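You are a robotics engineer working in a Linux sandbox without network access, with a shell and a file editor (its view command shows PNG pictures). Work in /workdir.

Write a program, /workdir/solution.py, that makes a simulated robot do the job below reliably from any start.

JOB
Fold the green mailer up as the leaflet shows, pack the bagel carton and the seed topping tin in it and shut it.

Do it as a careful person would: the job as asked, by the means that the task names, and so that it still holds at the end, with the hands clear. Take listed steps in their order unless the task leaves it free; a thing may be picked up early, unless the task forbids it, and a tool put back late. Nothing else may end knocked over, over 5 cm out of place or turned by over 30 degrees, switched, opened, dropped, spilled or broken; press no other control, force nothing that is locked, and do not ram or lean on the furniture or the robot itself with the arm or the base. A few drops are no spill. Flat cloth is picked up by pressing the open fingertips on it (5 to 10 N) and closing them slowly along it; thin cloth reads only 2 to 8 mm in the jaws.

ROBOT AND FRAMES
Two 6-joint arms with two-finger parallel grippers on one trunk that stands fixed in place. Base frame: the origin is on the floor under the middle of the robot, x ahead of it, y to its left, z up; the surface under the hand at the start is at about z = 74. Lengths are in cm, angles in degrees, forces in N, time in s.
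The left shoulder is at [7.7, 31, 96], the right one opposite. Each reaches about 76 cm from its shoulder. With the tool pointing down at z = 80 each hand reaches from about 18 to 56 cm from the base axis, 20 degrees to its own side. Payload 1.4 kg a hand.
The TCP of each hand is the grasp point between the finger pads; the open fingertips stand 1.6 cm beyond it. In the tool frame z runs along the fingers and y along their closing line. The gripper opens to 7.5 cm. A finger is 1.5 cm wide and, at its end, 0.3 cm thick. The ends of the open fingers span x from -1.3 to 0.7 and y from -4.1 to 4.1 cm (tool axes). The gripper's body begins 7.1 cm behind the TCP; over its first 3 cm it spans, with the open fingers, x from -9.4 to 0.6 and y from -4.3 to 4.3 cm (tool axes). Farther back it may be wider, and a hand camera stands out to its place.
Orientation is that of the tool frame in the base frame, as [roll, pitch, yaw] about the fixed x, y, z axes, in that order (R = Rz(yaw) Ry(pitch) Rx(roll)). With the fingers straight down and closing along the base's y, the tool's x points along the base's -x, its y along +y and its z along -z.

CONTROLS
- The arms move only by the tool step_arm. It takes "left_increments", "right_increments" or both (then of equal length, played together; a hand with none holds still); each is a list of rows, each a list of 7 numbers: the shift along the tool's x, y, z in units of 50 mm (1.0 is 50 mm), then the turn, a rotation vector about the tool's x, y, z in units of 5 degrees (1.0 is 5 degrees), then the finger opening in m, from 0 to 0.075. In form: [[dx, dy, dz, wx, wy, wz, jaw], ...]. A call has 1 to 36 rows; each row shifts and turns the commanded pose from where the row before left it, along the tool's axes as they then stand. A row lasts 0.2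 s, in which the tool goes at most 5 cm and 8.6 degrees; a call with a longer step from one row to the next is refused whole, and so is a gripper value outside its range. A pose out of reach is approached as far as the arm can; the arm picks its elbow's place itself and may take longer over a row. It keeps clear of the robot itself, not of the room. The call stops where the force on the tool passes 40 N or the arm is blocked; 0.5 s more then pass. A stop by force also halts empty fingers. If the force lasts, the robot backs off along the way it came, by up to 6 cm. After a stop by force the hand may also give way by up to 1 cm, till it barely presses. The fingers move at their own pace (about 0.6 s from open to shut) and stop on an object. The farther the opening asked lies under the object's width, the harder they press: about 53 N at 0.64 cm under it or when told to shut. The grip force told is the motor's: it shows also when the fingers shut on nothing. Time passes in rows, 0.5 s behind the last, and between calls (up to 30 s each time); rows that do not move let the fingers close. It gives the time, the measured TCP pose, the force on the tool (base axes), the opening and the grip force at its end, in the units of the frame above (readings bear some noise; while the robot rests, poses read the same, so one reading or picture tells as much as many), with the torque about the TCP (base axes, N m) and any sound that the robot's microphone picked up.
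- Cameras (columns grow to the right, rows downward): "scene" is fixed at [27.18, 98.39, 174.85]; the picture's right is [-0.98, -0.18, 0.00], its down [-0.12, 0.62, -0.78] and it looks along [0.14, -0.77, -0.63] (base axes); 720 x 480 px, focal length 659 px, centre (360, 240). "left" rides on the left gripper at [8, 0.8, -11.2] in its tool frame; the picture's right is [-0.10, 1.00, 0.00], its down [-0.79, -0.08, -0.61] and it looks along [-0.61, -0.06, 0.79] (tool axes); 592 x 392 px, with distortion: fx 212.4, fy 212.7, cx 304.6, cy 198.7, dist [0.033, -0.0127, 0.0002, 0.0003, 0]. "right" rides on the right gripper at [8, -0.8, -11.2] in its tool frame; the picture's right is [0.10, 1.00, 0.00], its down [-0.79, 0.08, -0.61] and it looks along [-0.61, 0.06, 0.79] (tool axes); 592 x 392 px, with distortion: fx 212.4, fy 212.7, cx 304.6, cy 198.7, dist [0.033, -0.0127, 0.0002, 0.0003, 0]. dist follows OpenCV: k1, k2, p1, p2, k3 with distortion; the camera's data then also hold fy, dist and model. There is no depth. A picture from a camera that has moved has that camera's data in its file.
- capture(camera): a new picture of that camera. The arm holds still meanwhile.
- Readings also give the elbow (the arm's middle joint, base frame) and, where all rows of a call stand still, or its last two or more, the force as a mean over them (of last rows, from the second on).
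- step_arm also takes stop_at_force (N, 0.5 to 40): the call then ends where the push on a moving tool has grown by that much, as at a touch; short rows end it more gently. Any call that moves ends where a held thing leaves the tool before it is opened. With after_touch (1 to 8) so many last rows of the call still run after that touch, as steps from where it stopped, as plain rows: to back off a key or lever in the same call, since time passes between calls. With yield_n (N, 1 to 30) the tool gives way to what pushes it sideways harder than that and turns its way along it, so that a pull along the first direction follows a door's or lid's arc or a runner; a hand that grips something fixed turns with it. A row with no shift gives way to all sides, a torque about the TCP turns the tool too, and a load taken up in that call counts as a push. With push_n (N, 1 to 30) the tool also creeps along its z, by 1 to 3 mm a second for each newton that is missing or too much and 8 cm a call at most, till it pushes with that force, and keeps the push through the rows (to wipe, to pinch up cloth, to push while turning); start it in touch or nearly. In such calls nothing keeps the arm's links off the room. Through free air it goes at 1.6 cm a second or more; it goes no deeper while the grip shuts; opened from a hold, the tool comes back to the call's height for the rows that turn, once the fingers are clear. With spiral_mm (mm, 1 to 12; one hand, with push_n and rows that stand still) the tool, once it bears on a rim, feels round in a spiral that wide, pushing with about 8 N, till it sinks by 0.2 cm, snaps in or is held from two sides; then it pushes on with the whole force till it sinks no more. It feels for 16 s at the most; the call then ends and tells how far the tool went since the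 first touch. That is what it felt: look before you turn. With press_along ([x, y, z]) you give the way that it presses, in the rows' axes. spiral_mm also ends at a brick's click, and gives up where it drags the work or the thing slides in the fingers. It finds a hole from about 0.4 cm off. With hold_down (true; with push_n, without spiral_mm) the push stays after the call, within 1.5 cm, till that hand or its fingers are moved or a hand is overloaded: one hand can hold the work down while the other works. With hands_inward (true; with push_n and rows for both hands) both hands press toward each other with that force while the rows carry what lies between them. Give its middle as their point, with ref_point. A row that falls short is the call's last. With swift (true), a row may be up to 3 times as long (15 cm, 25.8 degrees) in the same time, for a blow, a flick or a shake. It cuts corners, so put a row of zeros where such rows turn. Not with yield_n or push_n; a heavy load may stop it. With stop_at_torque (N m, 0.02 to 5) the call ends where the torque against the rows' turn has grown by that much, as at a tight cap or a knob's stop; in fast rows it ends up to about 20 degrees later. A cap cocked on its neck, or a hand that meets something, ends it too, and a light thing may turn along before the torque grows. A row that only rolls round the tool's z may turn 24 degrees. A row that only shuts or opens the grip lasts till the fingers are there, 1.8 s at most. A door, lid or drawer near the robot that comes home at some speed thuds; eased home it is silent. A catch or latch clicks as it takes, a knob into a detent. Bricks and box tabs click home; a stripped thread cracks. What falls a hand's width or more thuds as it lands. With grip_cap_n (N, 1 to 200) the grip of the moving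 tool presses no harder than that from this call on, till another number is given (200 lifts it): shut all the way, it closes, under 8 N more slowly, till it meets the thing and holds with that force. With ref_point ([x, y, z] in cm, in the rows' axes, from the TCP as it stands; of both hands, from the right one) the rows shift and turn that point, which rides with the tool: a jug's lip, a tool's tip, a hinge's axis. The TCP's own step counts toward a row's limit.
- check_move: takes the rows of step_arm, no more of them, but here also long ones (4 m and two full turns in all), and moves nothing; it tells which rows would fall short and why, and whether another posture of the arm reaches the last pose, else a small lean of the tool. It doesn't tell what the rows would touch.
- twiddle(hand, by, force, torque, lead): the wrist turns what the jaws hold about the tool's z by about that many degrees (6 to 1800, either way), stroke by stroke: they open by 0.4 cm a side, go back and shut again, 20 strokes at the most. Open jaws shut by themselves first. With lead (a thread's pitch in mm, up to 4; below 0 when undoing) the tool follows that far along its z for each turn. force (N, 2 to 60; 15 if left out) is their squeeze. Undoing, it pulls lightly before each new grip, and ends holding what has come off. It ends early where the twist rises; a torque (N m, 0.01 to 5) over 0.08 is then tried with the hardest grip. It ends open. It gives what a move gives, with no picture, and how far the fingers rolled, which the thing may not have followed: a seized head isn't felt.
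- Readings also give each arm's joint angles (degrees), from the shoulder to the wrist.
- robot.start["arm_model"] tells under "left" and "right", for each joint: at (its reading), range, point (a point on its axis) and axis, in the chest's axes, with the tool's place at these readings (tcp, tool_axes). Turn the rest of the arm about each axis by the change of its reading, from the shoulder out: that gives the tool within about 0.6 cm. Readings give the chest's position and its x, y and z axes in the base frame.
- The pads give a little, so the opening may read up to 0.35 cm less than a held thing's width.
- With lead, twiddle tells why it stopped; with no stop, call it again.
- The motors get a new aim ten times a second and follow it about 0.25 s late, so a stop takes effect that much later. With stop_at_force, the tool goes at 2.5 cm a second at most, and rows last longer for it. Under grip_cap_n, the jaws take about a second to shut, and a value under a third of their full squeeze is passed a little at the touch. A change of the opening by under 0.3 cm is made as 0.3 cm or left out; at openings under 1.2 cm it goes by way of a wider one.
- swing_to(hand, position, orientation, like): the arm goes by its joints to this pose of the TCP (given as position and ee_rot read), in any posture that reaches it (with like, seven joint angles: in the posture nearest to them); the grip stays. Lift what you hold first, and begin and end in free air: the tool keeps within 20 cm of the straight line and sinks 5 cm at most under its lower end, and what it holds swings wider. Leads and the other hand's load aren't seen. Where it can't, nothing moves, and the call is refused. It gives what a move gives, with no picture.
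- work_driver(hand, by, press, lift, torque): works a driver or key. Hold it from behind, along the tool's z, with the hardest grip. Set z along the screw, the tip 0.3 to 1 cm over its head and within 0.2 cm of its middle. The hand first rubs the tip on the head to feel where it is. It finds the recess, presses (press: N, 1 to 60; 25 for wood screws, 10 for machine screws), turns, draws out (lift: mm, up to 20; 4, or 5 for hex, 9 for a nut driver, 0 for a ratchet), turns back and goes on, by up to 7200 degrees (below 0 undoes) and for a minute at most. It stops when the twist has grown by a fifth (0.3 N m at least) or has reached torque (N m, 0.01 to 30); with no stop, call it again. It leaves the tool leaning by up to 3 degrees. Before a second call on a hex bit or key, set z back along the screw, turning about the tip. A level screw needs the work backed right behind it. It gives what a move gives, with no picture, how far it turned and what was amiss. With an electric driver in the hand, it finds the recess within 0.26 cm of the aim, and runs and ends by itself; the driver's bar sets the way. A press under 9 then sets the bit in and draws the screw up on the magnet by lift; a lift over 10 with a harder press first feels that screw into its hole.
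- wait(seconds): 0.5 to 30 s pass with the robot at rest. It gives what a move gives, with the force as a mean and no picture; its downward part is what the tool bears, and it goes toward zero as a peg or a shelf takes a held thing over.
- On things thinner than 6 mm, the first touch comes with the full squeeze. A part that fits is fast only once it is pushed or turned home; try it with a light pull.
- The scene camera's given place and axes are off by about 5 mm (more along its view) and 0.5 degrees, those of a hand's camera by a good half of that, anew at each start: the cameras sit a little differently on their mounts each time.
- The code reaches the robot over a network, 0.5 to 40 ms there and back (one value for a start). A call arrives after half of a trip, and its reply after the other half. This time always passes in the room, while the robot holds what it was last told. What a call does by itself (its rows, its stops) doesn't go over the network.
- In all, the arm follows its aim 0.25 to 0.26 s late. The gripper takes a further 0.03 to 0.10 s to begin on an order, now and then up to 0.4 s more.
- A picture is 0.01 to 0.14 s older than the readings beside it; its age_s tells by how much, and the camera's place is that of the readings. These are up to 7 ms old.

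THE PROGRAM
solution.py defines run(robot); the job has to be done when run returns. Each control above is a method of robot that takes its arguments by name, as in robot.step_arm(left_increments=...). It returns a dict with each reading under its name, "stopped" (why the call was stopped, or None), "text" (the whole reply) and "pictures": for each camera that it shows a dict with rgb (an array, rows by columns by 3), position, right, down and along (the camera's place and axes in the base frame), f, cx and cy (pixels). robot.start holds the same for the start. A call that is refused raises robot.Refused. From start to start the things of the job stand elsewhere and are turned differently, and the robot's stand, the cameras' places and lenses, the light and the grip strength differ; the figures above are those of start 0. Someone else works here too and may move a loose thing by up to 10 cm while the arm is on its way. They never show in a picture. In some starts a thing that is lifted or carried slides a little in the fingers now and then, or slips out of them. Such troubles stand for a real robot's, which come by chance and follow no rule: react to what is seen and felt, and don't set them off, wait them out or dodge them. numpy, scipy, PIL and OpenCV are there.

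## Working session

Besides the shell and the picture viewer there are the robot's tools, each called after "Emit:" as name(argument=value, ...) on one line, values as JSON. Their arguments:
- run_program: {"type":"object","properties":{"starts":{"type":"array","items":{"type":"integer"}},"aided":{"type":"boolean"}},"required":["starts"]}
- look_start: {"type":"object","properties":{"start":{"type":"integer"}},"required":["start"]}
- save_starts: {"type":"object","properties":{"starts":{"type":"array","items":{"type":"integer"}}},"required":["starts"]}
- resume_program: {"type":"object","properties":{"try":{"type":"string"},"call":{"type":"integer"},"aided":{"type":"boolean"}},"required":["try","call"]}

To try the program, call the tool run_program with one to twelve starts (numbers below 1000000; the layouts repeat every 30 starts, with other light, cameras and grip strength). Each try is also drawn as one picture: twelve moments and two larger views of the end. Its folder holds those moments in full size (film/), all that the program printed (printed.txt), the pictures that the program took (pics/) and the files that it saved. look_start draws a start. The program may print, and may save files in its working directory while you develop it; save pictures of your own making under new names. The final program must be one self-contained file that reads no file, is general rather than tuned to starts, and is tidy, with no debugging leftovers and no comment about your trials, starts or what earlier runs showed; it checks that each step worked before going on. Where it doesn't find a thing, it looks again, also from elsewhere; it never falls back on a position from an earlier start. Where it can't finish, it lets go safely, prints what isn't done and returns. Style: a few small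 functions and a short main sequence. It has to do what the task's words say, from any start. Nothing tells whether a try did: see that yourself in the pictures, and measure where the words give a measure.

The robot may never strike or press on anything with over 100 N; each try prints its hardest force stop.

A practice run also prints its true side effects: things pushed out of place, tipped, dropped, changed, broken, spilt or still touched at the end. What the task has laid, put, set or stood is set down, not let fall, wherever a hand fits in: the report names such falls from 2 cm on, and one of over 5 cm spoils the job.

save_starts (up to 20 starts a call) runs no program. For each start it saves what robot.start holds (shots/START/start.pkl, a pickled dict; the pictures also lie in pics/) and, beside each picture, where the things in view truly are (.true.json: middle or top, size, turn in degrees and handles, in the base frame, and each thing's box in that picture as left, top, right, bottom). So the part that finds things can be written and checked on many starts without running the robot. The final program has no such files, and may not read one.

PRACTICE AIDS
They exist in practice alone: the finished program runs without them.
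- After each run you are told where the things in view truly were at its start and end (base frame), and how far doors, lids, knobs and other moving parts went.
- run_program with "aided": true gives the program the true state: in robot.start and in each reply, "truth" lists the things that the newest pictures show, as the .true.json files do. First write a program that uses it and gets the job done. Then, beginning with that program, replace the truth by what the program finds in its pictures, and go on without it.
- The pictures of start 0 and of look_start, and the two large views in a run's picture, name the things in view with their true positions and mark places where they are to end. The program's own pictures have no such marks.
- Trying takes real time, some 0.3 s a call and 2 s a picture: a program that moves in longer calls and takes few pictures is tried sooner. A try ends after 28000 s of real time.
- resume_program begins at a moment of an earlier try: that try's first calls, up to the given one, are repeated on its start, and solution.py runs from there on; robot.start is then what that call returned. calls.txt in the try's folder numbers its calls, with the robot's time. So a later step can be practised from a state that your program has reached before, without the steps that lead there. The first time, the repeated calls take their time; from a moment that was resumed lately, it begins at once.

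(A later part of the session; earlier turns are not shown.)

```bash
cd /workdir && ls && cat src/a_head.py src/b_arm.py
```

```text
__pycache__
dry.py
film.py
kin.py
last.sh
lib0.py
mk.sh
offline.py
pics
runs
shots
solution.py
src
start0
t_body.py
t_cal.py
t_cal2.py
t_cal3.py
t_cal4.py
t_cal5.py
t_cal6.py
t_cal7.py
t_cal8.py
t_coll.py
t_d1.py
t_plan.py
tmp
tools.py
vis0.py
"""Folds a roll-end mailer from its flat blank, packs a carton and a tin in it and shuts it.

Lengths are in cm, angles in degrees.  Points on the mailer are (u, v, w): u to the right along
the front wall, v from the front wall to the back wall, w up, from the middle of its floor.
"""
import cv2
import numpy as np
from scipy.ndimage import map_coordinates
from scipy.spatial.transform import Rotation

TABLE = 74.0
X, Y, Z = np.eye(3)
RAD = np.pi / 180


class Trouble(Exception):
    """The job cannot go on."""


def unit(a):
    a = np.asarray(a, float)
    return a / (np.linalg.norm(a, axis=-1, keepdims=True) + 1e-12)


def turn(axis, degrees):
    x, y, z = unit(axis)
    k = np.array([[0, -z, y], [z, 0, -x], [-y, x, 0]])
    return np.eye(3) + np.sin(degrees * RAD) * k + (1 - np.cos(degrees * RAD)) * k @ k


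def rotation(vector):
    return turn(vector, np.linalg.norm(vector))


def rotvec(matrix):
    return cv2.Rodrigues(matrix)[0].ravel() / RAD


def frame(z, x):
    """Tool axes with the fingers along z and the camera side as near to x as can be."""
    z = unit(z)
    x = unit(x - z * (z @ x))
    return np.c_[x, np.cross(z, x), z]


def wrap(degrees):
    return (degrees + 180) % 360 - 180


# ---------------------------------------------------------------- arms

JOINTS = [0, 1, 3, 4, 5, 6]
FRICTION = np.array([0.4, 0.72, 0.55, 0.62, 0.55, 0.5])    # lag of each moving joint, degrees
BACKLASH = np.array([0.16, 0.04, 0, 0.04, 0.07, 0.09])    # the unread part of that lag
STIFFNESS = np.array([80, 80, 80, 10, 10, 10]) * RAD      # N m per degree
SAG = np.array([0, 0.05, 0.07, 0.36, 0.35, 0])            # unread give, degrees per N m
MASSES = np.array([1.2, 1.0, 0.45, 0.4, 0.7])
HOME = np.array([0, 28, 119, 31, 90, 0.0])                # posture in which the read position is right
USUAL_OFFSET = np.array([0, -0.6, -0.1, 0, 0, 0])
TIP = np.array([0.1, 0.0, 1.6])                           # end of the shut fingers, tool axes


class Arm:
    """Kinematics of one arm, with the errors of its readings as far as they are known."""

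    def __init__(self, side, start):
        model, chest = start["arm_model"][side], np.array(start["chest position"])
        self.side, self.sign = side, 1 if side == "right" else -1
        self.at = np.array(model["at"])[JOINTS]
        self.low, self.high = np.array(model["range"])[JOINTS].T + [[2.0], [-2.0]]
        self.points = np.array(model["point"])[JOINTS] + chest
        self.axes = unit(np.array(model["axis"])[JOINTS])
        self.tcp = np.array(model["tcp"]) + chest
        self.tool = Rotation.from_matrix(np.array(model["tool_axes"]).T).as_matrix()
        self.lead = np.zeros(6)
        self.correct(np.zeros(6))
        self.read(start)
        self.aim, self.command = self.q.copy(), self.reading
        self.jaw = min(start[side + "_grip_width"], 7.5)

    def chain(self, q):
        """Tool place and axes, and each joint's point and axis."""
        r, t, points, axes = np.eye(3), np.zeros(3), [], []
        for point, axis, angle in zip(self.points, self.axes, q - self.at):
            points.append(r @ point + t)
            axes.append(r @ axis)
            r = r @ turn(axis, angle)
            t = points[-1] - r @ point
        return r @ self.tcp + t, r @ self.tool, np.array(points), np.array(axes)

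    def error(self, q):
        """True joint angles less the read ones."""
        p, r, points, axes = self.chain(q)
        centres = np.vstack([(points[1:4] + points[2:5]) / 2, points[5], p + r @ [-4, 0, -8]])
        moment = np.cumsum((centres * MASSES[:, None])[::-1], 0)[::-1]
        lever = moment - np.cumsum(MASSES[::-1])[::-1, None] * points[1:]
        torque = -0.0981 * (lever[:, 1] * axes[1:, 0] - lever[:, 0] * axes[1:, 1])
        return self.offset + SAG * np.r_[0, torque]

    def correct(self, offset):
        self.offset = USUAL_OFFSET + offset
        self.shift = self.chain(HOME)[0] - self.chain(HOME + self.error(HOME))[0]

    def jacobian(self, q, point):
        """Shift of a point on the tool and turn of the tool for a degree of each joint."""
        _, _, points, axes = self.chain(q)
        return np.vstack([np.cross(axes, point - points).T * RAD, axes.T])

    def solve(self, p, r, q, bounded=True):
        """Joint angles near q that put the model's tool at a pose, and by how far they miss."""
        for _ in range(25):
            now, axes_now, points, axes = self.chain(q)
            miss = np.r_[p - now, 0.25 * rotvec(r @ axes_now.T)]
            if np.linalg.norm(miss) < 0.005:
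                break
            j = np.vstack([np.cross(axes, now - points).T * RAD, 0.25 * axes.T])
            step = j.T @ np.linalg.solve(j @ j.T + 1e-4 * np.eye(6), miss)
            q = q + step * min(1, 25 / np.abs(step).max())
            if bounded:
                q = np.clip(q, self.low, self.high)
        return q, np.linalg.norm(miss)

    def joints_for(self, tip, r, near):
        """Readings at which the fingertips truly are at a pose."""
        q, miss = self.solve(tip - r @ TIP - self.shift, r, near + self.offset)
        return np.clip(q - self.error(q - self.offset), self.low, self.high), miss

    def pose(self, q=None):
        """True place of the fingertips and true tool axes."""
        q = self.q if q is None else q
        p, r, _, _ = self.chain(q + self.error(q))
        return p + r @ TIP + self.shift, r

    def read(self, reply):
        r = Rotation.from_euler("xyz", reply[self.side + "_ee_rot"], degrees=True).as_matrix()
        self.reading = np.array(reply[self.side + "_position"]), r
        rough = np.array(reply[self.side + "_joint angles"])[JOINTS]
        self.q = self.solve(*self.reading, rough, bounded=False)[0] - BACKLASH * np.sign(self.lead)
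        self.force = np.array(reply[self.side + "_force"])
        self.width = reply[self.side + "_grip_width"]

    def facing(self, tip, pitch, roll=0):
        """Tool axes leaning out from the shoulder by pitch, the camera on the shoulder's side."""
        out = unit((tip - self.points[0]) * [1, 1, 0])
        return frame(out * np.sin(pitch * RAD) - Z * np.cos(pitch * RAD), -out - Z * 1e-3) @ turn(Z, roll)


class Hands:
    """Moves both arms along fingertip paths, making up for their friction and their errors."""

    def __init__(self, robot):
        self.robot = robot
        self.left, self.right = Arm("left", robot.start), Arm("right", robot.start)
        self.arms = self.left, self.right
        self.heard = ""

    def line(self, arm, waypoints, speed=4.0, spin=7.0):
        """Joint rows through waypoints (tip, axes[, jaw[, force]]), in straight lines."""
        q, jaw, rows = arm.aim, arm.jaw, []
        p0, r0 = arm.pose(q)
        for p, r, *rest in waypoints:
            jaw = jaw if not rest or rest[0] is None else rest[0]
            force = rest[1] if len(rest) > 1 else None
            swing = rotvec(r @ r0.T)
            n = max(1, int(np.ceil(max(np.linalg.norm(p - p0) / speed, np.linalg.norm(swing) / spin) - 0.01)))
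            for k in np.arange(1, n + 1) / n:
                q, miss = arm.joints_for(p0 + k * (p - p0), rotation(k * swing) @ r0, q)
                if miss > 0.3:
                    note(f"MISS {arm.side} {miss:.1f} at {p0 + k * (p - p0)} q {q}")
                rows.append((q, jaw, force))
            p0, r0 = p, r
        return rows

    def swing(self, arm, tip, r, jaw=None):
        """Joint rows straight through joint space to a pose."""
        goal, miss = arm.joints_for(tip, r, np.r_[arm.aim[0], 30, 90, 40, 90, 0])
        if miss > 0.3:
            note(f"MISS swing {arm.side} {miss:.1f} at {tip} q {goal}")
        n = int(np.abs(goal - arm.aim).max() / 5) + 1
        return [(arm.aim + (goal - arm.aim) * k / n, arm.jaw if jaw is None else jaw, None) for k in range(1, n + 1)]

    def play(self, plans, **options):
        """Runs joint rows {arm: [(q, jaw, force)]}; the shorter plan waits at its end."""
        poses = {}
        for arm, rows in plans.items():
            poses[arm], at = [], arm.q.copy()
            for q, jaw, force in rows:
                moving = np.abs(q - at) > 0.08
                arm.lead = np.where(moving, np.sign(q - at) * FRICTION, arm.lead)
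                at = np.where(moving, q, at)
                goal = q + arm.lead
                if force is not None:
                    goal = goal + np.asarray(force) @ arm.jacobian(q, arm.pose(q)[0])[:3] / RAD / 100 / STIFFNESS
                poses[arm].append((*arm.chain(np.clip(goal, arm.low - 1, arm.high + 1))[:2], jaw))
                arm.aim, arm.jaw = q, jaw
        self.send(poses, **options)

    def send(self, poses, **options):
        rows = {arm: [] for arm in poses}
        for i in range(max(map(len, poses.values()))):
            goals = {arm: path[min(i, len(path) - 1)] for arm, path in poses.items()}
            n = 1 + int(max(max(np.linalg.norm(p - arm.command[0]) / 4.8,
                                np.linalg.norm(rotvec(arm.command[1].T @ r)) / 8.3) for arm, (p, r, _) in goals.items()))
            for arm, (p, r, jaw) in goals.items():
                p0, r0 = arm.command
                spin = rotvec(r0.T @ r) / n
                for k in range(n):
                    shift = (r0 @ rotation(k * spin)).T @ (p - p0) / n
                    rows[arm].append([*map(float, shift / 5), *map(float, spin / 5), float(jaw) / 100])
                arm.command = p, r
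        for i in range(0, max(map(len, rows.values())), 36):
            reply = self.robot.step_arm(**{arm.side + "_increments": r[i:i + 36] for arm, r in rows.items()}, **options)
            for arm in self.arms:
                arm.read(reply)
            self.heard += reply["text"]
            trace(self, reply, list(poses))
            if reply["stopped"] or "out of reach" in reply["text"]:
                for arm in self.arms:
                    arm.command, arm.aim = arm.reading, arm.q.copy()
                raise Trouble("stopped")

    def go(self, arm, *waypoints, **pace):
        self.play({arm: self.line(arm, waypoints, **pace)})

    def grip(self, arm, jaw, cap=200):
        """Opens or shuts the fingers where they are and gives the opening that they came to."""
        arm.jaw, before = jaw, np.inf
        while abs(arm.width - before) > 0.1:
            before = arm.width
            self.send({arm: [(*arm.command, jaw)]}, grip_cap_n=cap)
            if arm.width < jaw + 0.5:
                break
        return arm.width

    def settle(self, *arms, within=0.15):
        """Repeats the last aim until the fingertips are there."""
        for _ in range(3):
            off = [a for a in arms if np.linalg.norm(a.pose()[0] - a.pose(a.aim)[0]) > within]
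            if not off:
                break
            self.play({a: [(a.aim, a.jaw, None)] for a in off})
```

```bash
cd /workdir && cat src/e_moves.py src/x0.py src/x1.py
```

```text
# ---------------------------------------------------------------- moves in the mailer's frame

FRONT, BACK, SIDE, EAR, WALL = -5.65, 5.66, 9.32, 9.0, 6.3


def polar(radius, degrees):
    return radius * np.cos(degrees * RAD), radius * np.sin(degrees * RAD)


def raised(v, degrees):
    """The turn of the front or back wall about its crease."""
    return np.array([0, v, CARD / 2]), turn(X, np.sign(v) * degrees)


class Bench:
    """Fingertip moves in the mailer's frame, with u toward the moving arm's own side."""

    def __init__(self, hands, eyes, pose):
        self.hands, self.eyes, self.pose = hands, eyes, np.array(pose, float)

    def way(self, arm, at, lean=0, pitch=0, roll=0, jaw=0, finger=0, force=None, fold=None):
        """A waypoint.  The fingers point to the middle by lean and to the back by pitch; roll turns
        the camera from the front to the arm's side; finger 1 or -1 puts that one fingertip there;
        fold (a point and a turn) carries all this along with a panel."""
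        origin, axes = place_of(self.pose)
        axes = axes * [arm.sign, 1, 1]
        r = turn(Y, lean) @ turn(X, pitch) @ turn(Z, roll) @ frame(-Z, -Y)
        tip = np.array(at, float) - finger * jaw / 2 * r[:, 1]
        if fold:
            tip, r = fold[0] + fold[1] @ (tip - fold[0]), fold[1] @ r
        return origin + axes @ tip, axes @ r * [1, arm.sign, 1], jaw, None if force is None else axes @ force

    def rows(self, arm, points, speed=4.0, **style):
        """Joint rows through points, each (u, v, w) or (u, v, w, {changes of style from here on})."""
        ways = []
        for point in points:
            style.update(*point[3:])
            ways.append(self.way(arm, point[:3], **style))
        return self.hands.line(arm, ways, speed)

    def go(self, arm, *points, grip=None, **style):
        if len(points) > 1 and 'go' in DEV: return DEV['go'](arm, *points, grip=grip, **style)  # dev
        self.hands.play({arm: self.rows(arm, points, **style)}, **({"grip_cap_n": grip} if grip else {}))

    def press(self, arm, u, v, force=20, jaw=7, **style):
        """Holds the card down with both fingertips."""
        self.go(arm, (u, v, 3), (u, v, 1), (u, v, 0.1), *[(u, v, CARD, dict(force=-k * force * Z)) for k in (0.3, 0.6, 1)],
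                jaw=jaw, **style)

    def rise(self, arm, by=6):
        p, r = arm.pose()
        self.hands.go(arm, (p, r), (p + Z, r), (p + by * Z, r))


class Flap:
    """A panel that lies flat: a point on its hinge, the way it points (X or -Y) and its length."""

    def __init__(self, u, v, out, length, gap=0.8, **style):
        self.hinge, self.out, self.length, self.gap = np.array([u, v, 0.0]), out, length, gap
        self.tilt, self.style = ("lean", dict(finger=-1)) if out[0] else ("pitch", dict(finger=1, roll=90))
        self.style.update(style)

    def at(self, angle, beyond=0, up=0, push=0, down=0, lift=0, tilt=None, **style):
        ray, onward = (self.out * np.cos(a * RAD) + Z * np.sin(a * RAD) for a in (angle, angle + 90))
        changes = dict(force=lift * onward - push * ray - down * Z, **style, **({} if tilt is None else {self.tilt: tilt}))
        return (*(self.hinge + (self.length + beyond) * ray + up * Z), changes)


def peel(bench, arm, flap):
    """Lifts a flat panel by friction on its edge, far enough for it to stay ajar."""
    at = flap.at
    bench.go(arm, at(0, 1.2, 3, tilt=10), at(0, 1.0, 1), at(0, 0.9, 0.4), at(0, 0.8), at(0, 0.7, down=2), at(0, 0.3, push=1, down=2),
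             at(0, push=2, down=2), at(0, push=4, down=2), at(0, push=4, down=1), jaw=7, **flap.style)
    bench.go(arm, at(2, push=4, tilt=10), at(7, push=4), at(15, push=4, tilt=6), at(25, push=4, tilt=0), at(35, push=3, tilt=-5),
             at(42, push=3, tilt=-8), at(42, 1.0), at(30, 2.0, tilt=5), jaw=7, **flap.style)


def slip_under(flap, tilt, **style):
    at = flap.at
    low = flap.gap / 2
    return (at(15, 2, tilt=tilt, **style), at(0, 1.3, low + 0.6), at(0, 0.8, low), at(0, 0.2, low), at(1, -0.2, low),
            at(8, -0.6, low / 2), at(20, -1.0))


def crease(bench, arm, flap, tilt, to=171):
    """Gets under a panel that is ajar and presses it right over, so that it springs back to upright."""
    at = flap.at
    bench.go(arm, *slip_under(flap, tilt), *[at(angle, -1.4) for angle in (35, 55, 75, 95, 115, 135, 155)],
             at(to - 6, -1.4, 0.2), at(to, -1.4, 0.2), at(to, -1.4, 0.1), **flap.style)
    bench.go(arm, at(150, -1.4, tilt=tilt), at(120, -1.2), at(90, -0.8), at(70, 0), at(70, 3), **flap.style)


def lift_by_ear(bench, arm, ear):
    """Takes hold of the front wall's ear, which is ajar, and lifts the wall until it stays ajar too."""
    at, style = ear.at, dict(ear.style, pitch=5)
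    bench.go(arm, *slip_under(ear, 32, jaw=3), at(35, -1.8), at(58, -2.4), at(58, -2.6, jaw=1.5), at(58, -2.6, jaw=0),
             at(58, -2.6), at(58, -2.6), grip=15, **style)
    bench.go(arm, *[at(58, -2.6, tilt=32, fold=raised(FRONT, angle)) for angle in (10, 20, 30, 40, 46, 46)], **style)
    bench.go(arm, at(58, -2.6, tilt=32, fold=raised(FRONT, 30)), at(50, -2.6, fold=raised(FRONT, 20)), at(45, -2.6, jaw=3, finger=0),
             at(45, -2.6), at(45, 2.5), grip=200, **style)


def crease_front_ear(bench, arm):
    """Sweeps the ear of the standing front wall round and pinches it flat against the wall."""
    def at(angle, radius=3.3, w=2.8, **style):
        u, v = polar(radius, angle)
        return EAR + u, FRONT + v, w, style
    style = dict(lean=35, pitch=-5, roll=90, jaw=7, finger=-1)
    bench.go(arm, at(-75, 4, 9, jaw=0), at(-75, 4), at(-60), at(-40), at(-20, jaw=2), at(0, jaw=4), at(20, jaw=7),
             *[at(angle) for angle in range(40, 141, 20)], **style)
    bench.go(arm, at(150, jaw=5), at(160, jaw=3), at(170, jaw=1.5), at(174, jaw=0.8), at(174), at(174), **style)
    bench.go(arm, at(160, jaw=3), at(130, jaw=6), at(90), at(60), at(60, w=9), **style)


def start_front_wall(bench, by=62):
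    """Holds the front wall down and lifts the rest by the standing back ear, which leaves the wall ajar."""
    left, right = bench.hands.arms
    bench.press(left, 5, -8.6, 16, jaw=3, lean=20, roll=90)
    grasp = EAR, 8.2, 2.2
    bench.go(right, (EAR, 8, 9), grasp, pitch=8, jaw=4.5)
    bench.hands.grip(right, 0, 12)
    lifts = [(*grasp, dict(fold=raised(FRONT, -a), pitch=8 - a / 2, force=f * Z))
             for a, f in ((5, 1), (15, 2), (35, 2), (by, 2), (by, 2), (28, 0), (15, 0), (4, 0), (0, 0))]
    bench.go(right, *lifts[:6])
    bench.go(left, (5, -8.6, 0.5), (5, -10, 2), (5, -13, 6), jaw=3, lean=20, roll=90)
    bench.go(right, *lifts[6:])
    bench.hands.grip(right, 4)
    bench.rise(right)


def crease_front_wall(bench):
    """Pushes the front wall, which is ajar, up and right over, so that it springs back to upright."""
    left, right = bench.hands.arms
    bench.go(right, (17, 2, 10), lean=10, pitch=10, roll=20)
    bench.press(left, 2, 6.4, 22, lean=30, roll=90)
    front = Flap(3.5, FRONT, -Y, 6.05, lean=8, pitch=27)
    at = front.at
    bench.go(right, (14, -10, 9, dict(pitch=10)), at(30, 3, tilt=27), at(15, 1.5), at(6, 0.4), at(18, 0, -1.3),
             *[at(angle, 0, -1.3, lift=lift, push=0.5) for angle, lift in ((25, 1), (35, 2), (45, 3), (60, 3), (75, 3))],
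             *[at(angle, -1.2, lift=3, lean=angle / 9) for angle in (90, 110, 130, 150)],
             at(163, -1.2, 0.2), at(170, -1.2, 0.2), at(172, -1.2, 0.1), at(172, -1.2, 0.1), **front.style)
    for _ in range(3):
        bench.go(right, at(150, -1.2, lean=17), at(120, -1.2), at(90, -0.8), at(70, 0), **front.style)
        if bench.angle('front wall', 99) > 83:
            break
        bench.go(right, *[at(angle, -1.2, lift=3, lean=angle / 9) for angle in (90, 110, 130, 150)],
                 at(163, -1.2, 0.2), *[at(170, -1.2, 0.2)] * 8, **front.style)
    bench.go(right, at(70, 3), **front.style)


def hold_front_wall(bench, arm):
    """Pinches the standing front wall and presses it down on the table."""
    grasp = 5, FRONT - 0.4, 3.8
    bench.go(arm, (5, FRONT - 0.4, 10), grasp, (*grasp, dict(jaw=0)), grasp, grasp, (*grasp, dict(force=-6 * Z)), (*grasp, dict(force=-12 * Z)),
             lean=30, pitch=6, roll=90, jaw=4, grip=200)


def aside(bench, arm, by=5, **style):
    """Lifts the hand clear and takes it out to its own side."""
    bench.rise(arm, by)
    bench.go(arm, (20, -2, 14), **dict(dict(lean=15, pitch=15, roll=60, jaw=4), **style))


def let_go(bench, arm, jaw=4):
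    bench.hands.go(arm, arm.pose())
    bench.hands.grip(arm, jaw)


def back_ear(bench, arm, other):
    bench.go(other, (5, 2, 9), lean=30, roll=90, jaw=7)
    bench.press(other, 5, 2, 18, lean=30, roll=90)
    ear = Flap(EAR, 8.7, X, 4.95, pitch=10)
    bench.go(arm, (17, 8, 10), lean=10, pitch=10, jaw=7, finger=-1)
    bench.look(arm)
    for _ in range(4):
        peel(bench, arm, ear)
        if bench.angle(arm.side + ' back ear', 99) > 8:
            break
    crease(bench, arm, ear, 32)
    aside(bench, arm, 2)
    aside(bench, other, 8)


def on_back_ear(angle, along, out, pitch, down=0, **style):
    """The fingertips on the back wall's standing ear, with the wall at that angle."""
    return EAR, BACK + along, CARD / 2 + out, dict(fold=raised(BACK, angle), pitch=pitch, force=-down * Z, **style)


def raise_back_wall(bench):
    """Turns the back wall up by its ears: halfway with the right hand, the rest with the left."""
    hands = bench.hands
    left, right = hands.arms
    bench.go(right, (EAR + 2, 7, 11, dict(pitch=6)), on_back_ear(0, 3, 8, 5), on_back_ear(0, 3, 2.8, 5), jaw=4)
    hands.grip(right, 0)
    bench.go(right, *[on_back_ear(angle, 3, 2.8, 5, 2) for angle in (8, 20, 32, 43, 43)])
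    bench.go(left, (EAR + 2, 4, 12, dict(pitch=6)), on_back_ear(42, 7.3, 7.8, -38), on_back_ear(42, 3.3, 2.8, -38), jaw=4)
    hands.grip(left, 0)
    let_go(bench, right)
    bench.go(right, (EAR, 2, 9), (18, -3, 12, dict(pitch=30)), pitch=45, jaw=4)
    bench.go(left, *[on_back_ear(angle, 3.3, 2.8, -38, 4) for angle in (55, 68, 80, 89, 89)])


def roll_side(bench, arm, tilt):
    """Raises a side wall, rolls its inner half over the ears and squeezes it home.  tilt(degrees) tips the mailer."""
    side = Flap(SIDE, 0, X, 12.9, lean=45, pitch=25, finger=1)
    at = side.at

    def over(angle, lean, span=False, push=2.5):
        u, w = polar(4.9, angle)
        force = push * np.array([-w, 0, u]) / 4.9
        return 8.85 + u, 0, 6.6 + w, dict(lean=lean, pitch=36, jaw=min(7, max(0, 0.9 - u)) * span, force=force)
    bench.go(arm, at(0, 3, 6), at(0, 2.5, 1), **side.style)
    tilt(7)
    bench.go(arm, at(0, 1, 0.7), at(0, -0.6, 0.7), at(6, -0.5, 0.3), **side.style)
    tilt(0)
    bench.go(arm, *[at(angle, -0.4, -1.3 * np.cos(angle * RAD), lift=1) for angle in (20, 32, 45)],
             *[at(angle, -1.3, lift=1, pitch=36) for angle in (58, 72, 86, 98)],
             over(120, 30), over(140, 15), over(160, 12, True), over(180, 12, True), over(200, 10, True), over(220, 6, True),
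             over(240, 2, True), over(255, 0, True), over(266, 0, True), **side.style)
    bench.hands.grip(arm, 0)
def main(robot): steps(restore(robot, *FROM))
def dry(b): return hasattr(b.hands, 'log')
def look(b, *arms):
    if dry(b): return
    for a in arms: b.eyes.take(a.side)
    if not arms: b.eyes.take('scene')
    sync(b)
Bench.look = look
Bench.angle = lambda b, name, default=0: default if dry(b) else ang(name)
FROM = '040_start1', 126
def steps(b):
    hands = b.hands; L, R = hands.arms
    def tilt(a): b.go(L, *[(EAR, 2.9, 3.5, dict(fold=(np.array([SIDE, 0, 0]), turn(Y, a)), force=-4 * Z * (a == 0)))] * 2, pitch=51)
    if dry(b): tilt(0)
    slow(b)
    roll_side(b, R, tilt)
    b.look(L, R)
```

```bash
cd /workdir && cat src/c_flat.py src/survey.py src/dev.py; cat dry.py mk.sh last.sh
```

```text
# ---------------------------------------------------------------- the blank

CARD = 0.3
HALF = [(0, -10.9), (0.75, -11.2), (1.05, -11.95), (9.0, -11.95), (9.0, -11.7), (11.8, -11.55), (14.25, -10.25),
        (14.25, -6.4), (13.9, -5.9), (15.63, -5.75), (15.63, -5.4), (22.45, -5.1), (22.45, 5.1), (15.63, 5.4),
        (15.63, 5.75), (13.9, 5.9), (14.25, 6.4), (14.25, 10.25), (11.8, 11.55), (9.0, 11.75), (8.4, 12.2),
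        (9.5, 12.55), (10.7, 13.2), (11.8, 14.2), (12.8, 15.5), (13.65, 17.0), (13.65, 20.25), (8.22, 22.25),
        (8.22, 22.93), (7.8, 22.93), (7.8, 26.6), (7.65, 27.37), (7.21, 28.01), (6.57, 28.45), (5.8, 28.6)]
OUTLINE = np.array(HALF + [(-u, v) for u, v in HALF[:0:-1]])


def along_edges(polygon, step=0.5):
    """Points on a counter-clockwise polygon's longer sides, and the outward normals there."""
    points, normals = [], []
    for a, b in zip(polygon, np.roll(polygon, -1, 0)):
        length = np.linalg.norm(b - a)
        if length > 0.9:
            n, d = max(1, int((length - 0.5) / step)), (b - a) / length
            for k in range(n):
                points.append([*(a + d * (0.25 + (k + 0.5) / n * (length - 0.5))), 0])
                normals.append([d[1], -d[0], 0])
    return np.array(points), np.array(normals)


RIM, RIM_NORMALS = along_edges(OUTLINE)


class View:
    """A picture with its camera; the camera's pose follows the calibration."""

    def __init__(self, name, picture, arm):
        self.name, self.picture, self.arm = name, picture, arm
        self.given = np.array(picture["position"]), np.array([picture[k] for k in ("right", "down", "along")]).T
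        self.place, self.axes = self.given
        smooth = cv2.GaussianBlur(picture["rgb"].astype(np.float32), (0, 0), 0.7)
        self.rgb, self.red = smooth, smooth[..., 0].copy()
        self.green = (smooth @ np.float32([-0.6, 1, -0.4])) / (smooth.sum(-1) + 30)
        if arm:
            p, r = arm.reading
            self.q, self.given = arm.q.copy(), (r.T @ (self.place - p) - TIP, r.T @ self.axes)

    def correct(self, errors):
        """Places the camera by the shift and turn of its mount; gives how all the errors move it."""
        place, axes = self.given[0] + errors[-6:-3], rotation(errors[-3:]) @ self.given[1]
        if not self.arm:
            self.place, self.axes = place, axes
            return np.eye(6)
        arm = self.arm
        tip, r = arm.pose(self.q)
        self.place, self.axes = tip + r @ place, r @ axes
        joints = arm.jacobian(self.q + arm.offset, self.place - arm.shift)
        joints[:3] -= arm.jacobian(HOME, arm.chain(HOME)[0])[:3]
        return np.hstack([joints, np.kron(np.eye(2), r)])

    def project(self, points):
        d, c = (points - self.place) @ self.axes, self.picture
        xy = d[..., :2] / np.maximum(d[..., 2:], 1e-3)
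        if "dist" in c:
            r2 = np.minimum((xy ** 2).sum(-1, keepdims=True), 3.2)
            xy = xy * (1 + c["dist"][0] * r2 + c["dist"][1] * r2 ** 2)
        return xy * [c["f"], c.get("fy", c["f"])] + [c["cx"] - 0.5, c["cy"] - 0.5]

    def sample(self, image, pixels):
        return map_coordinates(image, [pixels[..., 1], pixels[..., 0]], order=1, cval=np.nan)

    def find_edges(self, pixels, normals, reach):
        """How far along each normal green card gives way to something lighter, NaN where nowhere."""
        s = np.arange(-reach - 4, reach + 4.01, 0.5)
        line = pixels[:, None] + s[:, None] * normals[:, None]
        green, red = self.sample(self.green, line), self.sample(self.red, line)
        rise = red[:, 10:-6] - red[:, 6:-10]
        fits = (green[:, :-16] > 0.055) & (green[:, 16:] < 0.04) & (red[:, 16:] > 1.5 * red[:, :-16])
        score = np.nan_to_num(np.where(fits, rise / (red[:, 16:] + 1), 0)) * (1 - 0.3 * np.abs(s[8:-8]) / reach)
        i, best = np.arange(len(pixels)), score.argmax(1)
        j = best.clip(1, score.shape[1] - 2)
        a, b, c = rise[i, j - 1], rise[i, j], rise[i, j + 1]
        found = s[8:-8][j] + 0.5 * np.clip(0.5 * (a - c) / np.minimum(a - 2 * b + c, -1e-6), -1, 1)
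        return np.where((score[i, best] > 0.12) & (j == best), found, np.nan)


def place_of(pose):
    """Origin and axes of the mailer's frame for (x, y, yaw)."""
    return np.array([pose[0], pose[1], TABLE]), turn(Z, pose[2])


def spot_blank(views):
    """Rough (x, y, yaw) of the flat blank: its outline matched to a plan view of the table."""
    xs, ys = np.arange(-15, 110, 1.0), np.arange(-80, 80, 1.0)
    grid = np.stack([*np.meshgrid(xs, ys), np.full((len(ys), len(xs)), TABLE)], -1)
    vote = 0
    for view in views:
        pixels = view.project(grid)
        green, red = view.sample(view.green, pixels), view.sample(view.red, pixels)
        vote = vote + (green > 0.055) * 1.0 - ((green < 0.03) & (red > 80)) * 1.0
    best = (-np.inf,)
    for yaw in range(-180, 180, 4):
        shape = np.zeros((71, 71), np.float32)
        corners = (OUTLINE @ turn(Z, yaw)[:2, :2].T + 35) * 16
        cv2.fillPoly(shape, [corners.round().astype(np.int32)], 1.0, shift=4)
        shape = 2 * shape - cv2.dilate(shape, np.ones((5, 5)))
        match = cv2.matchTemplate(np.clip(vote, -1, 1).astype(np.float32), shape, cv2.TM_CCORR)
        row, column = np.unravel_index(match.argmax(), match.shape)
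        best = max(best, (match.max(), xs[column + 35], ys[row + 35], yaw))
    return np.array(best[1:]), best[0]


def rim_equations(view, pose, reach):
    """Edge misses of the flat blank in a view, and how the camera's shift and turn change them."""
    origin, axes = place_of(pose)
    points, normals = origin + RIM @ axes.T, RIM_NORMALS @ axes.T
    points[:, 2] += CARD * (((view.place - points) * normals).sum(1) < 0)
    pixels = view.project(points)
    slope = np.stack([view.project(points + 0.01 * e) - pixels for e in np.eye(3)], 1) / 0.01
    tangent = np.einsum("ni,nij->nj", np.cross(Z, normals), slope)
    across = unit(tangent[:, ::-1] * [1, -1])
    across *= np.sign(np.einsum("ni,nij,nj->n", normals, slope, across))[:, None]
    miss = view.find_edges(pixels, across, reach)
    seen = np.isfinite(miss)
    pull = np.einsum("nij,nj->ni", slope, across)[seen]
    return miss[seen], -np.hstack([pull, np.cross(points[seen] - view.place, pull) * RAD])


class Eyes:
    """Takes pictures and keeps the errors of the arms and cameras, measured on the flat blank."""

    SLOTS = {"left": slice(0, 12), "right": slice(12, 24), "scene": slice(24, 30)}
    SPREAD = np.array([0.5, 0.5, 0.5, 3, 2, 3, 0.3, 0.3, 0.3, 0.35, 0.35, 0.35] * 2 + [0.6] * 3 + [0.5] * 3)
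    PLAY = {"scene": np.array([0.03] * 3 + [0.02] * 3), "hand": np.array([0.06] * 3 + [0.13] * 3)}

    def __init__(self, hands):
        self.hands, self.errors, self.records = hands, np.zeros(30), []

    def take(self, name):
        picture = self.hands.robot.capture(camera=name)["pictures"][name]
        view = View(name, picture, getattr(self.hands, name, None))
        view.correct(self.errors[self.SLOTS[name]])
        keep(view)
        return view

    def lock_on(self, view, pose, spread):
        """Moves the view's camera until the blank's outline fits; gives the fit's weight, or None."""
        total, prior = np.zeros(6), np.diag(1 / np.repeat(spread, 3) ** 2)
        for reach in (30, 20, 12, 8, 4, 3, 3):
            miss, slope = rim_equations(view, pose, reach)
            if len(miss) < 40:
                return None
            step, scale = np.zeros(6), reach / 5
            for _ in range(4):
                weight = 1 / (scale ** 2 + (miss - slope @ step) ** 2)
                normal = slope.T @ (slope * weight[:, None])
                step = np.linalg.solve(normal + prior, slope.T @ (weight * miss) - prior @ total)
            total += step
            view.place, view.axes = view.place + step[:3], rotation(step[3:]) @ view.axes
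        return normal / 3 if np.median(np.abs(miss - slope @ step)) < 0.5 else None

    def calibrate(self, views, pose):
        """Fits the errors and the flat blank's pose to these views and to all earlier ones."""
        group = []
        for view in views:
            weight = self.lock_on(view, pose, (1.5, 3.0))
            if weight is not None:
                origin, axes = place_of(pose)
                noise = np.linalg.inv(weight + 1e-6 * np.eye(6)) + np.diag(self.PLAY["hand" if view.arm else "scene"] ** 2)
                group.append((view, axes.T @ (view.place - origin), axes.T @ view.axes, np.linalg.inv(noise)))
        if not group:
            return None
        self.records.append((np.array(pose, float), group))
        for _ in range(4):
            size = 30 + 3 * len(self.records)
            normal = np.diag(np.r_[1 / self.SPREAD ** 2, np.full(size - 30, 1e-3)])
            right = np.r_[-self.errors / self.SPREAD ** 2, np.zeros(size - 30)]
            for i, (at, records) in enumerate(self.records):
                origin, axes = place_of(at)
                for view, place, tilt, weight in records:
                    slope = np.zeros((6, size))
                    slope[:, self.SLOTS[view.name]] = view.correct(self.errors[self.SLOTS[view.name]])
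                    slope[:, 30 + 3 * i:33 + 3 * i] = -np.c_[np.eye(6)[:, :2], np.r_[np.cross(Z, axes @ place) * RAD, Z]]
                    miss = np.r_[origin + axes @ place - view.place, rotvec(axes @ tilt @ view.axes.T)]
                    weight = weight / (1 + miss @ weight @ miss / 40)
                    normal += slope.T @ weight @ slope
                    right += slope.T @ weight @ miss
            step = np.linalg.solve(normal, right)
            self.errors += step[:30]
            for i, (at, _) in enumerate(self.records):
                at += step[30 + 3 * i:33 + 3 * i]
            for arm in self.hands.arms:
                arm.correct(self.errors[self.SLOTS[arm.side]][:6])
        note(f"calibrated on {len(group)}/{len(views)}", self.records[-1][0], self.errors)
        return self.records[-1][0].copy()

def survey(hands, eyes):
    hands.play({a: hands.swing(a, np.array([22, -a.sign * 42, 92.]), a.facing(np.array([22, -a.sign * 42, 92.]), 10), 0) for a in hands.arms})
    views = [eyes.take('scene')]
    pose, score = spot_blank(views); note('spot', pose, score)
    c = place_of(pose)[0]
    for dx, dy, up, pitch, roll in [(-8, 22, 14, 25, 0), (4, 24, 10, 10, 60), (0, 16, 12, 35, -50), (-10, 16, 8, 15, 10)]:
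        plans = {}
        for a in hands.arms:
            p = c + [dx, -a.sign * dy, up]
            plans[a] = hands.swing(a, p, a.facing(p, pitch, roll * a.sign))
        hands.play(plans)
        views += [eyes.take(a.side) for a in hands.arms]
    return eyes.calibrate(views, pose)
def run(robot):
    digest(robot.start)
    try: main(robot)
    except Trouble as e: note('TROUBLE', e)
    finally: finish()
def lean(d, deg, x): return frame(unit(d) * np.sin(deg * RAD) - Z * np.cos(deg * RAD), x)


import pickle, time, os, io, copy
np.set_printoptions(precision=2, suppress=True, linewidth=250)
LOG = open('log.txt', 'w')
DEV = dict(n=0, truth={}, origin=None, views=[], dyn=[], states={}, bench=None, slow=False, fresh=set(), last='')
def note(*a): print(*a, file=LOG, flush=True)
def digest(reply):
    if 'truth' not in reply: return ''
    o = []
    for t in reply['truth']:
        DEV['truth'][t['name']] = t
        if t['name'] == 'green mailer':
            o.insert(0, 'M(%.1f %.1f %.0f%s)' % (*t['centre'][:2], t['yaw'], ' tilt%d' % t['tilt'] if t['tilt'] else ''))
        elif abs(t.get('now', 0)) > 1.4: o.append(''.join(w[0] for w in t['name'].split()[2:]) + '=%.0f' % t['now'])
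    o = o[:1] + sorted(o[1:]); s = ' '.join(x for x in o if x not in DEV['fresh']); DEV['fresh'] = set(o)
    return s
def local(p):
    pose = DEV['origin'] if DEV['bench'] is None else DEV['bench'].pose
    if pose is None: return p
    o, r = place_of(pose); return (p - o) @ r
def fmt(a, d=1): return '(' + ' '.join('%.*f' % (d, x) for x in a) + ')'
def snapshot():
    b = DEV['bench']
    if b is not None and b.eyes is not None and hasattr(b.eyes, 'errors'):
        DEV['states'][DEV['n']] = copy.deepcopy(dict(arms=[a.__dict__ for a in b.hands.arms], errors=b.eyes.errors,
                                                     bench={k: v for k, v in b.__dict__.items() if k not in ('hands', 'eyes')}))
def trace(hands, reply, arms):
    DEV['n'] += 1
    s = ''
    for a in arms:
        p = a.pose()[0]; e = local(p) - local(a.pose(a.aim)[0])
        s += f" {a.side[0].upper()}{fmt(local(p))} e{fmt(e)} F{fmt(local(a.force) - local(0 * X), 0)} j{a.width:.1f}"
    extra = [l for l in reply['text'].split('\n') if not l.startswith(('time_s', 'left_', 'right_', 'chest', 'left joints', 'right joints', 'stops so far', 'stopped'))]
    note(DEV['n'], s, digest(reply), reply['stopped'] or '', extra or '')
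    snapshot()
def keep(view):
    DEV['n'] += 1
    DEV['views'].append(dict(n=DEV['n'], name=view.name, picture=view.picture, place=view.place, axes=view.axes, truth=dict(DEV['truth'])))
    snapshot()
def true_pose():
    m = DEV['truth']['green mailer']; return np.array([*m['centre'][:2], m['yaw']])
def restore(robot, run, n):
    """bench as it was after call n of a run"""
    if isinstance(n, str):
        data = pickle.load(open(f'/workdir/runs/{run}/{n}.pkl', 'rb')); data['bench'] = dict(pose=data['rest'][0]); n = data['n']
    else: data = pickle.load(open(f'/workdir/runs/{run}/dev.pkl', 'rb'))['states'][n]
    hands = Hands.__new__(Hands); hands.robot = robot; hands.heard = ''; arms = []
    for d in data['arms']:
        a = Arm.__new__(Arm); a.__dict__.update(d); arms.append(a)
    hands.left, hands.right = hands.arms = tuple(arms)
    eyes = Eyes(hands); eyes.errors = data['errors']; DEV['n'] = n; note(digest(robot.start))
    b = DEV['bench'] = Bench(hands, eyes, data['bench']['pose']); b.__dict__.update(data['bench']); snapshot()
    return b
def finish():
    pickle.dump(dict(views=DEV['views'], states=DEV['states']), open('dev.pkl', 'wb'))
def ang(n): return DEV['truth'].get('green mailer ' + n, {}).get('now')
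def fin(arm, finger):
    p, r = arm.pose(); return local(p + finger * arm.width / 2 * r[:, 1] * arm.sign)
def slow(b, on=True):
    def go(arm, *points, **style):
        for p in points:
            Bench.go(b, arm, p, **style); style.update(*p[3:])
    if on: DEV['go'] = go
    else: DEV.pop('go', None)
def sync(b): b.pose = true_pose()
from offline import *
ZC=np.load('/workdir/tmp/coll.npy')
def spheres(a,q):
    p,r,P,A=a.chain(q); r=r*[1,a.sign,1]; z=ZC; T=z[12:].reshape(-1,4)
    d=P[3]-P[2]; n=np.cross(d/np.linalg.norm(d),A[3])
    c=[P[2]+d*k+n*(z[4]+z[5]*k) for k in (0.3,0.5,0.65,0.8,0.9)]+[P[3],(P[3]+P[4])/2,P[4],P[4]+A[4]*z[7]]
    return np.vstack([c,p+T[:,:3]@r.T]),np.r_[[z[0]]*5,z[1],z[2],z[3],z[6],T[:,3]]
NAMES=['fore']*5+['j4','j45','j5','j5b']+['fing']*2+['body']*4+['mot']*2+['cam']*2+['body']*4
def guard(L,ql,R,qr):
    (a,ra),(b,rb)=spheres(L,ql),spheres(R,qr)
    d=np.linalg.norm(a[:,None]-b,axis=-1)-ra[:,None]-rb; i,j=np.unravel_index(d.argmin(),d.shape)
    return d.min(),NAMES[i]+'/'+NAMES[j]
from scipy.spatial import cKDTree
import functools
def hexa(A,B,n=(9,3,8)):
    A,B=np.array(A,float),np.array(B,float); o=[]
    for t in np.linspace(0,1,n[2]):
        Q=A+(B-A)*t
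        for a in np.linspace(0,1,n[0]):
            for c in np.linspace(0,1,n[1]): o.append((Q[0]*(1-a)+Q[1]*a)*(1-c)+(Q[3]*(1-a)+Q[2]*a)*c)
    return np.array(o)
def rect(x0,x1,y0,y1,z): return [[x0,y0,z],[x1,y0,z],[x1,y1,z],[x0,y1,z]]
@functools.lru_cache(None)
def cloud(j):
    o=[]
    for s in (-1,1):
        B=rect(-9.4,0.6,s*j/2,s*(j/2+2.2),-5)
        o+=[hexa(rect(-.8,.7,s*j/2,s*(j/2+.3),1.6),B),hexa(B,rect(-9.4,0.6,s*j/2,s*(j/2+2.2),-6.8),(9,3,3))]
    o+=[hexa(rect(-9.4,.6,-4.5,4.5,-7),rect(-9.4,.6,-4.5,4.5,-8.6),(9,8,2)),hexa(rect(7,10.5,-2,2,-9.5),rect(7,10.5,-2,2,-13.5),(4,4,4))]
    o+=[np.array([[-4.4+3*np.cos(t),3*np.sin(t),z] for t in np.arange(0,6.28,.4) for z in np.arange(-9,-19,-1.2)]+[[x,0,-12.3] for x in range(-1,8)])]
    return np.vstack(o)
def hand(a,q,j):
    p,r=a.pose(q); return p+(cloud(round(float(j),1))-[0.1,0,1.6])@r.T
def touch(L,ql,jl,R,qr,jr):
    a,b=hand(L,ql,jl),hand(R,qr,jr); d=cKDTree(a).query(b)[0].min()
    for pts,(c,r) in ((a,spheres(R,qr)),(b,spheres(L,ql))):
        d=min(d,(np.linalg.norm(pts[:,None]-c[:9],axis=-1)-np.minimum(r[:9],4.6)).min())
    return d
def clearance(L,ql,R,qr): return guard(L,ql,R,qr)
BODY=np.array([[x,y,z] for x in (-9.4,-4.4,.6) for y in (-4.3,4.3) for z in (-7.1,-10)]+[[10,y,z] for y in (-2,2) for z in (-9.5,-13)]+[[-4.4+3.5*np.cos(t),3.5*np.sin(t),z] for t in np.arange(6) for z in (-13,-17,-21)])
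def make(*parts,start=1,pose=(38,0,-90)):
    g=load(*parts); H=g['Hands']
    class Dry(H):
        log=[]; quiet=False
        def grip(s,a,jaw,cap=200): a.jaw=a.width=jaw; return 0.25
        def play(s,plans,**o):
            n=max(map(len,plans.values())); best=(99,''); phys=99; lid=99; low=99; lim=99; trunk=99; path=[]
            for i in range(n):
                for a,rows in plans.items():
                    a.aim,a.jaw,f=rows[min(i,len(rows)-1)]; a.q=a.aim.copy(); a.width=a.jaw
                    a.cmd=a.q+(0 if f is None else np.asarray(f)@a.jacobian(a.q,a.pose()[0])[:3]/g['RAD']/100/g['STIFFNESS'])
                    p,r=a.pose(); pts=hand(a,a.q,a.jaw); low=min(low,pts[(pts-p)@r[:,2]<-4][:,2].min()-74); path.append(pts)
                    l=g['local'](pts); l=l[(abs(l[:,0])<14)&(l[:,2]>6.8)&(l[:,2]<23.2)]
                    if len(l): lid=min(lid,5.5-l[:,1].max())
                    for q in (a.q,a.cmd): c,rr=spheres(a,q); trunk=min(trunk,(c[5:,0]-rr[5:]).min()-9,(152-q[2])/2)
                    lim=min(lim,np.minimum(a.cmd-a.low,a.high-a.cmd).min())
                phys=min(phys,touch(s.left,s.left.q,s.left.jaw,s.right,s.right.q,s.right.jaw))
                best=min(best,clearance(s.left,s.left.q,s.right,s.right.q),*[clearance(s.left,x,s.right,y) for x in (s.left.q,s.left.cmd) for y in (s.right.q,s.right.cmd)])
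            s.log.append((best[0],low,lim,path))
            if not s.quiet:
                print('%2d rows'%n,' '.join(a.side[0].upper()+g['fmt'](g['local'](a.pose()[0]))+g['fmt'](a.q,0) for a in plans),'| guard %.1f %s phys %.1f low %.1f lim %.0f trunk %.0f lid %.1f'%(*best,phys,low,lim,trunk,lid))
    h=Dry(Fake(pickle.load(open(f'/workdir/shots/{start}/start.pkl','rb'))))
    for a in h.arms: a.cmd=a.q.copy()
    g['DEV']['origin']=np.array(pose,float)
    return g,h,g['Bench'](h,None,pose)
def pair(b,l,r):
    """clearance and joint margins for two static (point, style) poses"""
    L,R=b.hands.arms; qs=[];ms=[]
    for a,(pt,st) in ((L,l),(R,r)):
        w=b.way(a,pt,**st); q,m=a.joints_for(w[0],w[1],np.array([30,30,90,40,90,0.])); qs.append(q); ms.append(m)
    return 'guard %.1f %s phys %.1f miss %.1f'%(*clearance(L,qs[0],R,qs[1]),touch(L,qs[0],l[1].get('jaw',0),R,qs[1],r[1].get('jaw',0)),max(ms))

if __name__=='__main__':
    import sys
    pose=[float(x) for x in sys.argv[2].split(',')] if len(sys.argv)>2 else (39,0,-90)
    g,h,b=make(*sys.argv[1].split(','),pose=pose)
    class E:
        def take(s,n): pass
    b.eyes=E(); g['sync']=lambda b:None
    h.quiet=True
    for a in h.arms: b.go(a,(22,-5,14),lean=10,pitch=10,roll=30)
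    h.quiet=False
    g['steps'](b)
#!/bin/bash
cd /workdir/src; cat a_head.py b_arm.py c_flat.py dev.py "$@" > ../solution.py; python3 -m py_compile ../solution.py
#!/bin/bash
ls -d /workdir/runs/* | sort | tail -${1:-1} | head -1
```

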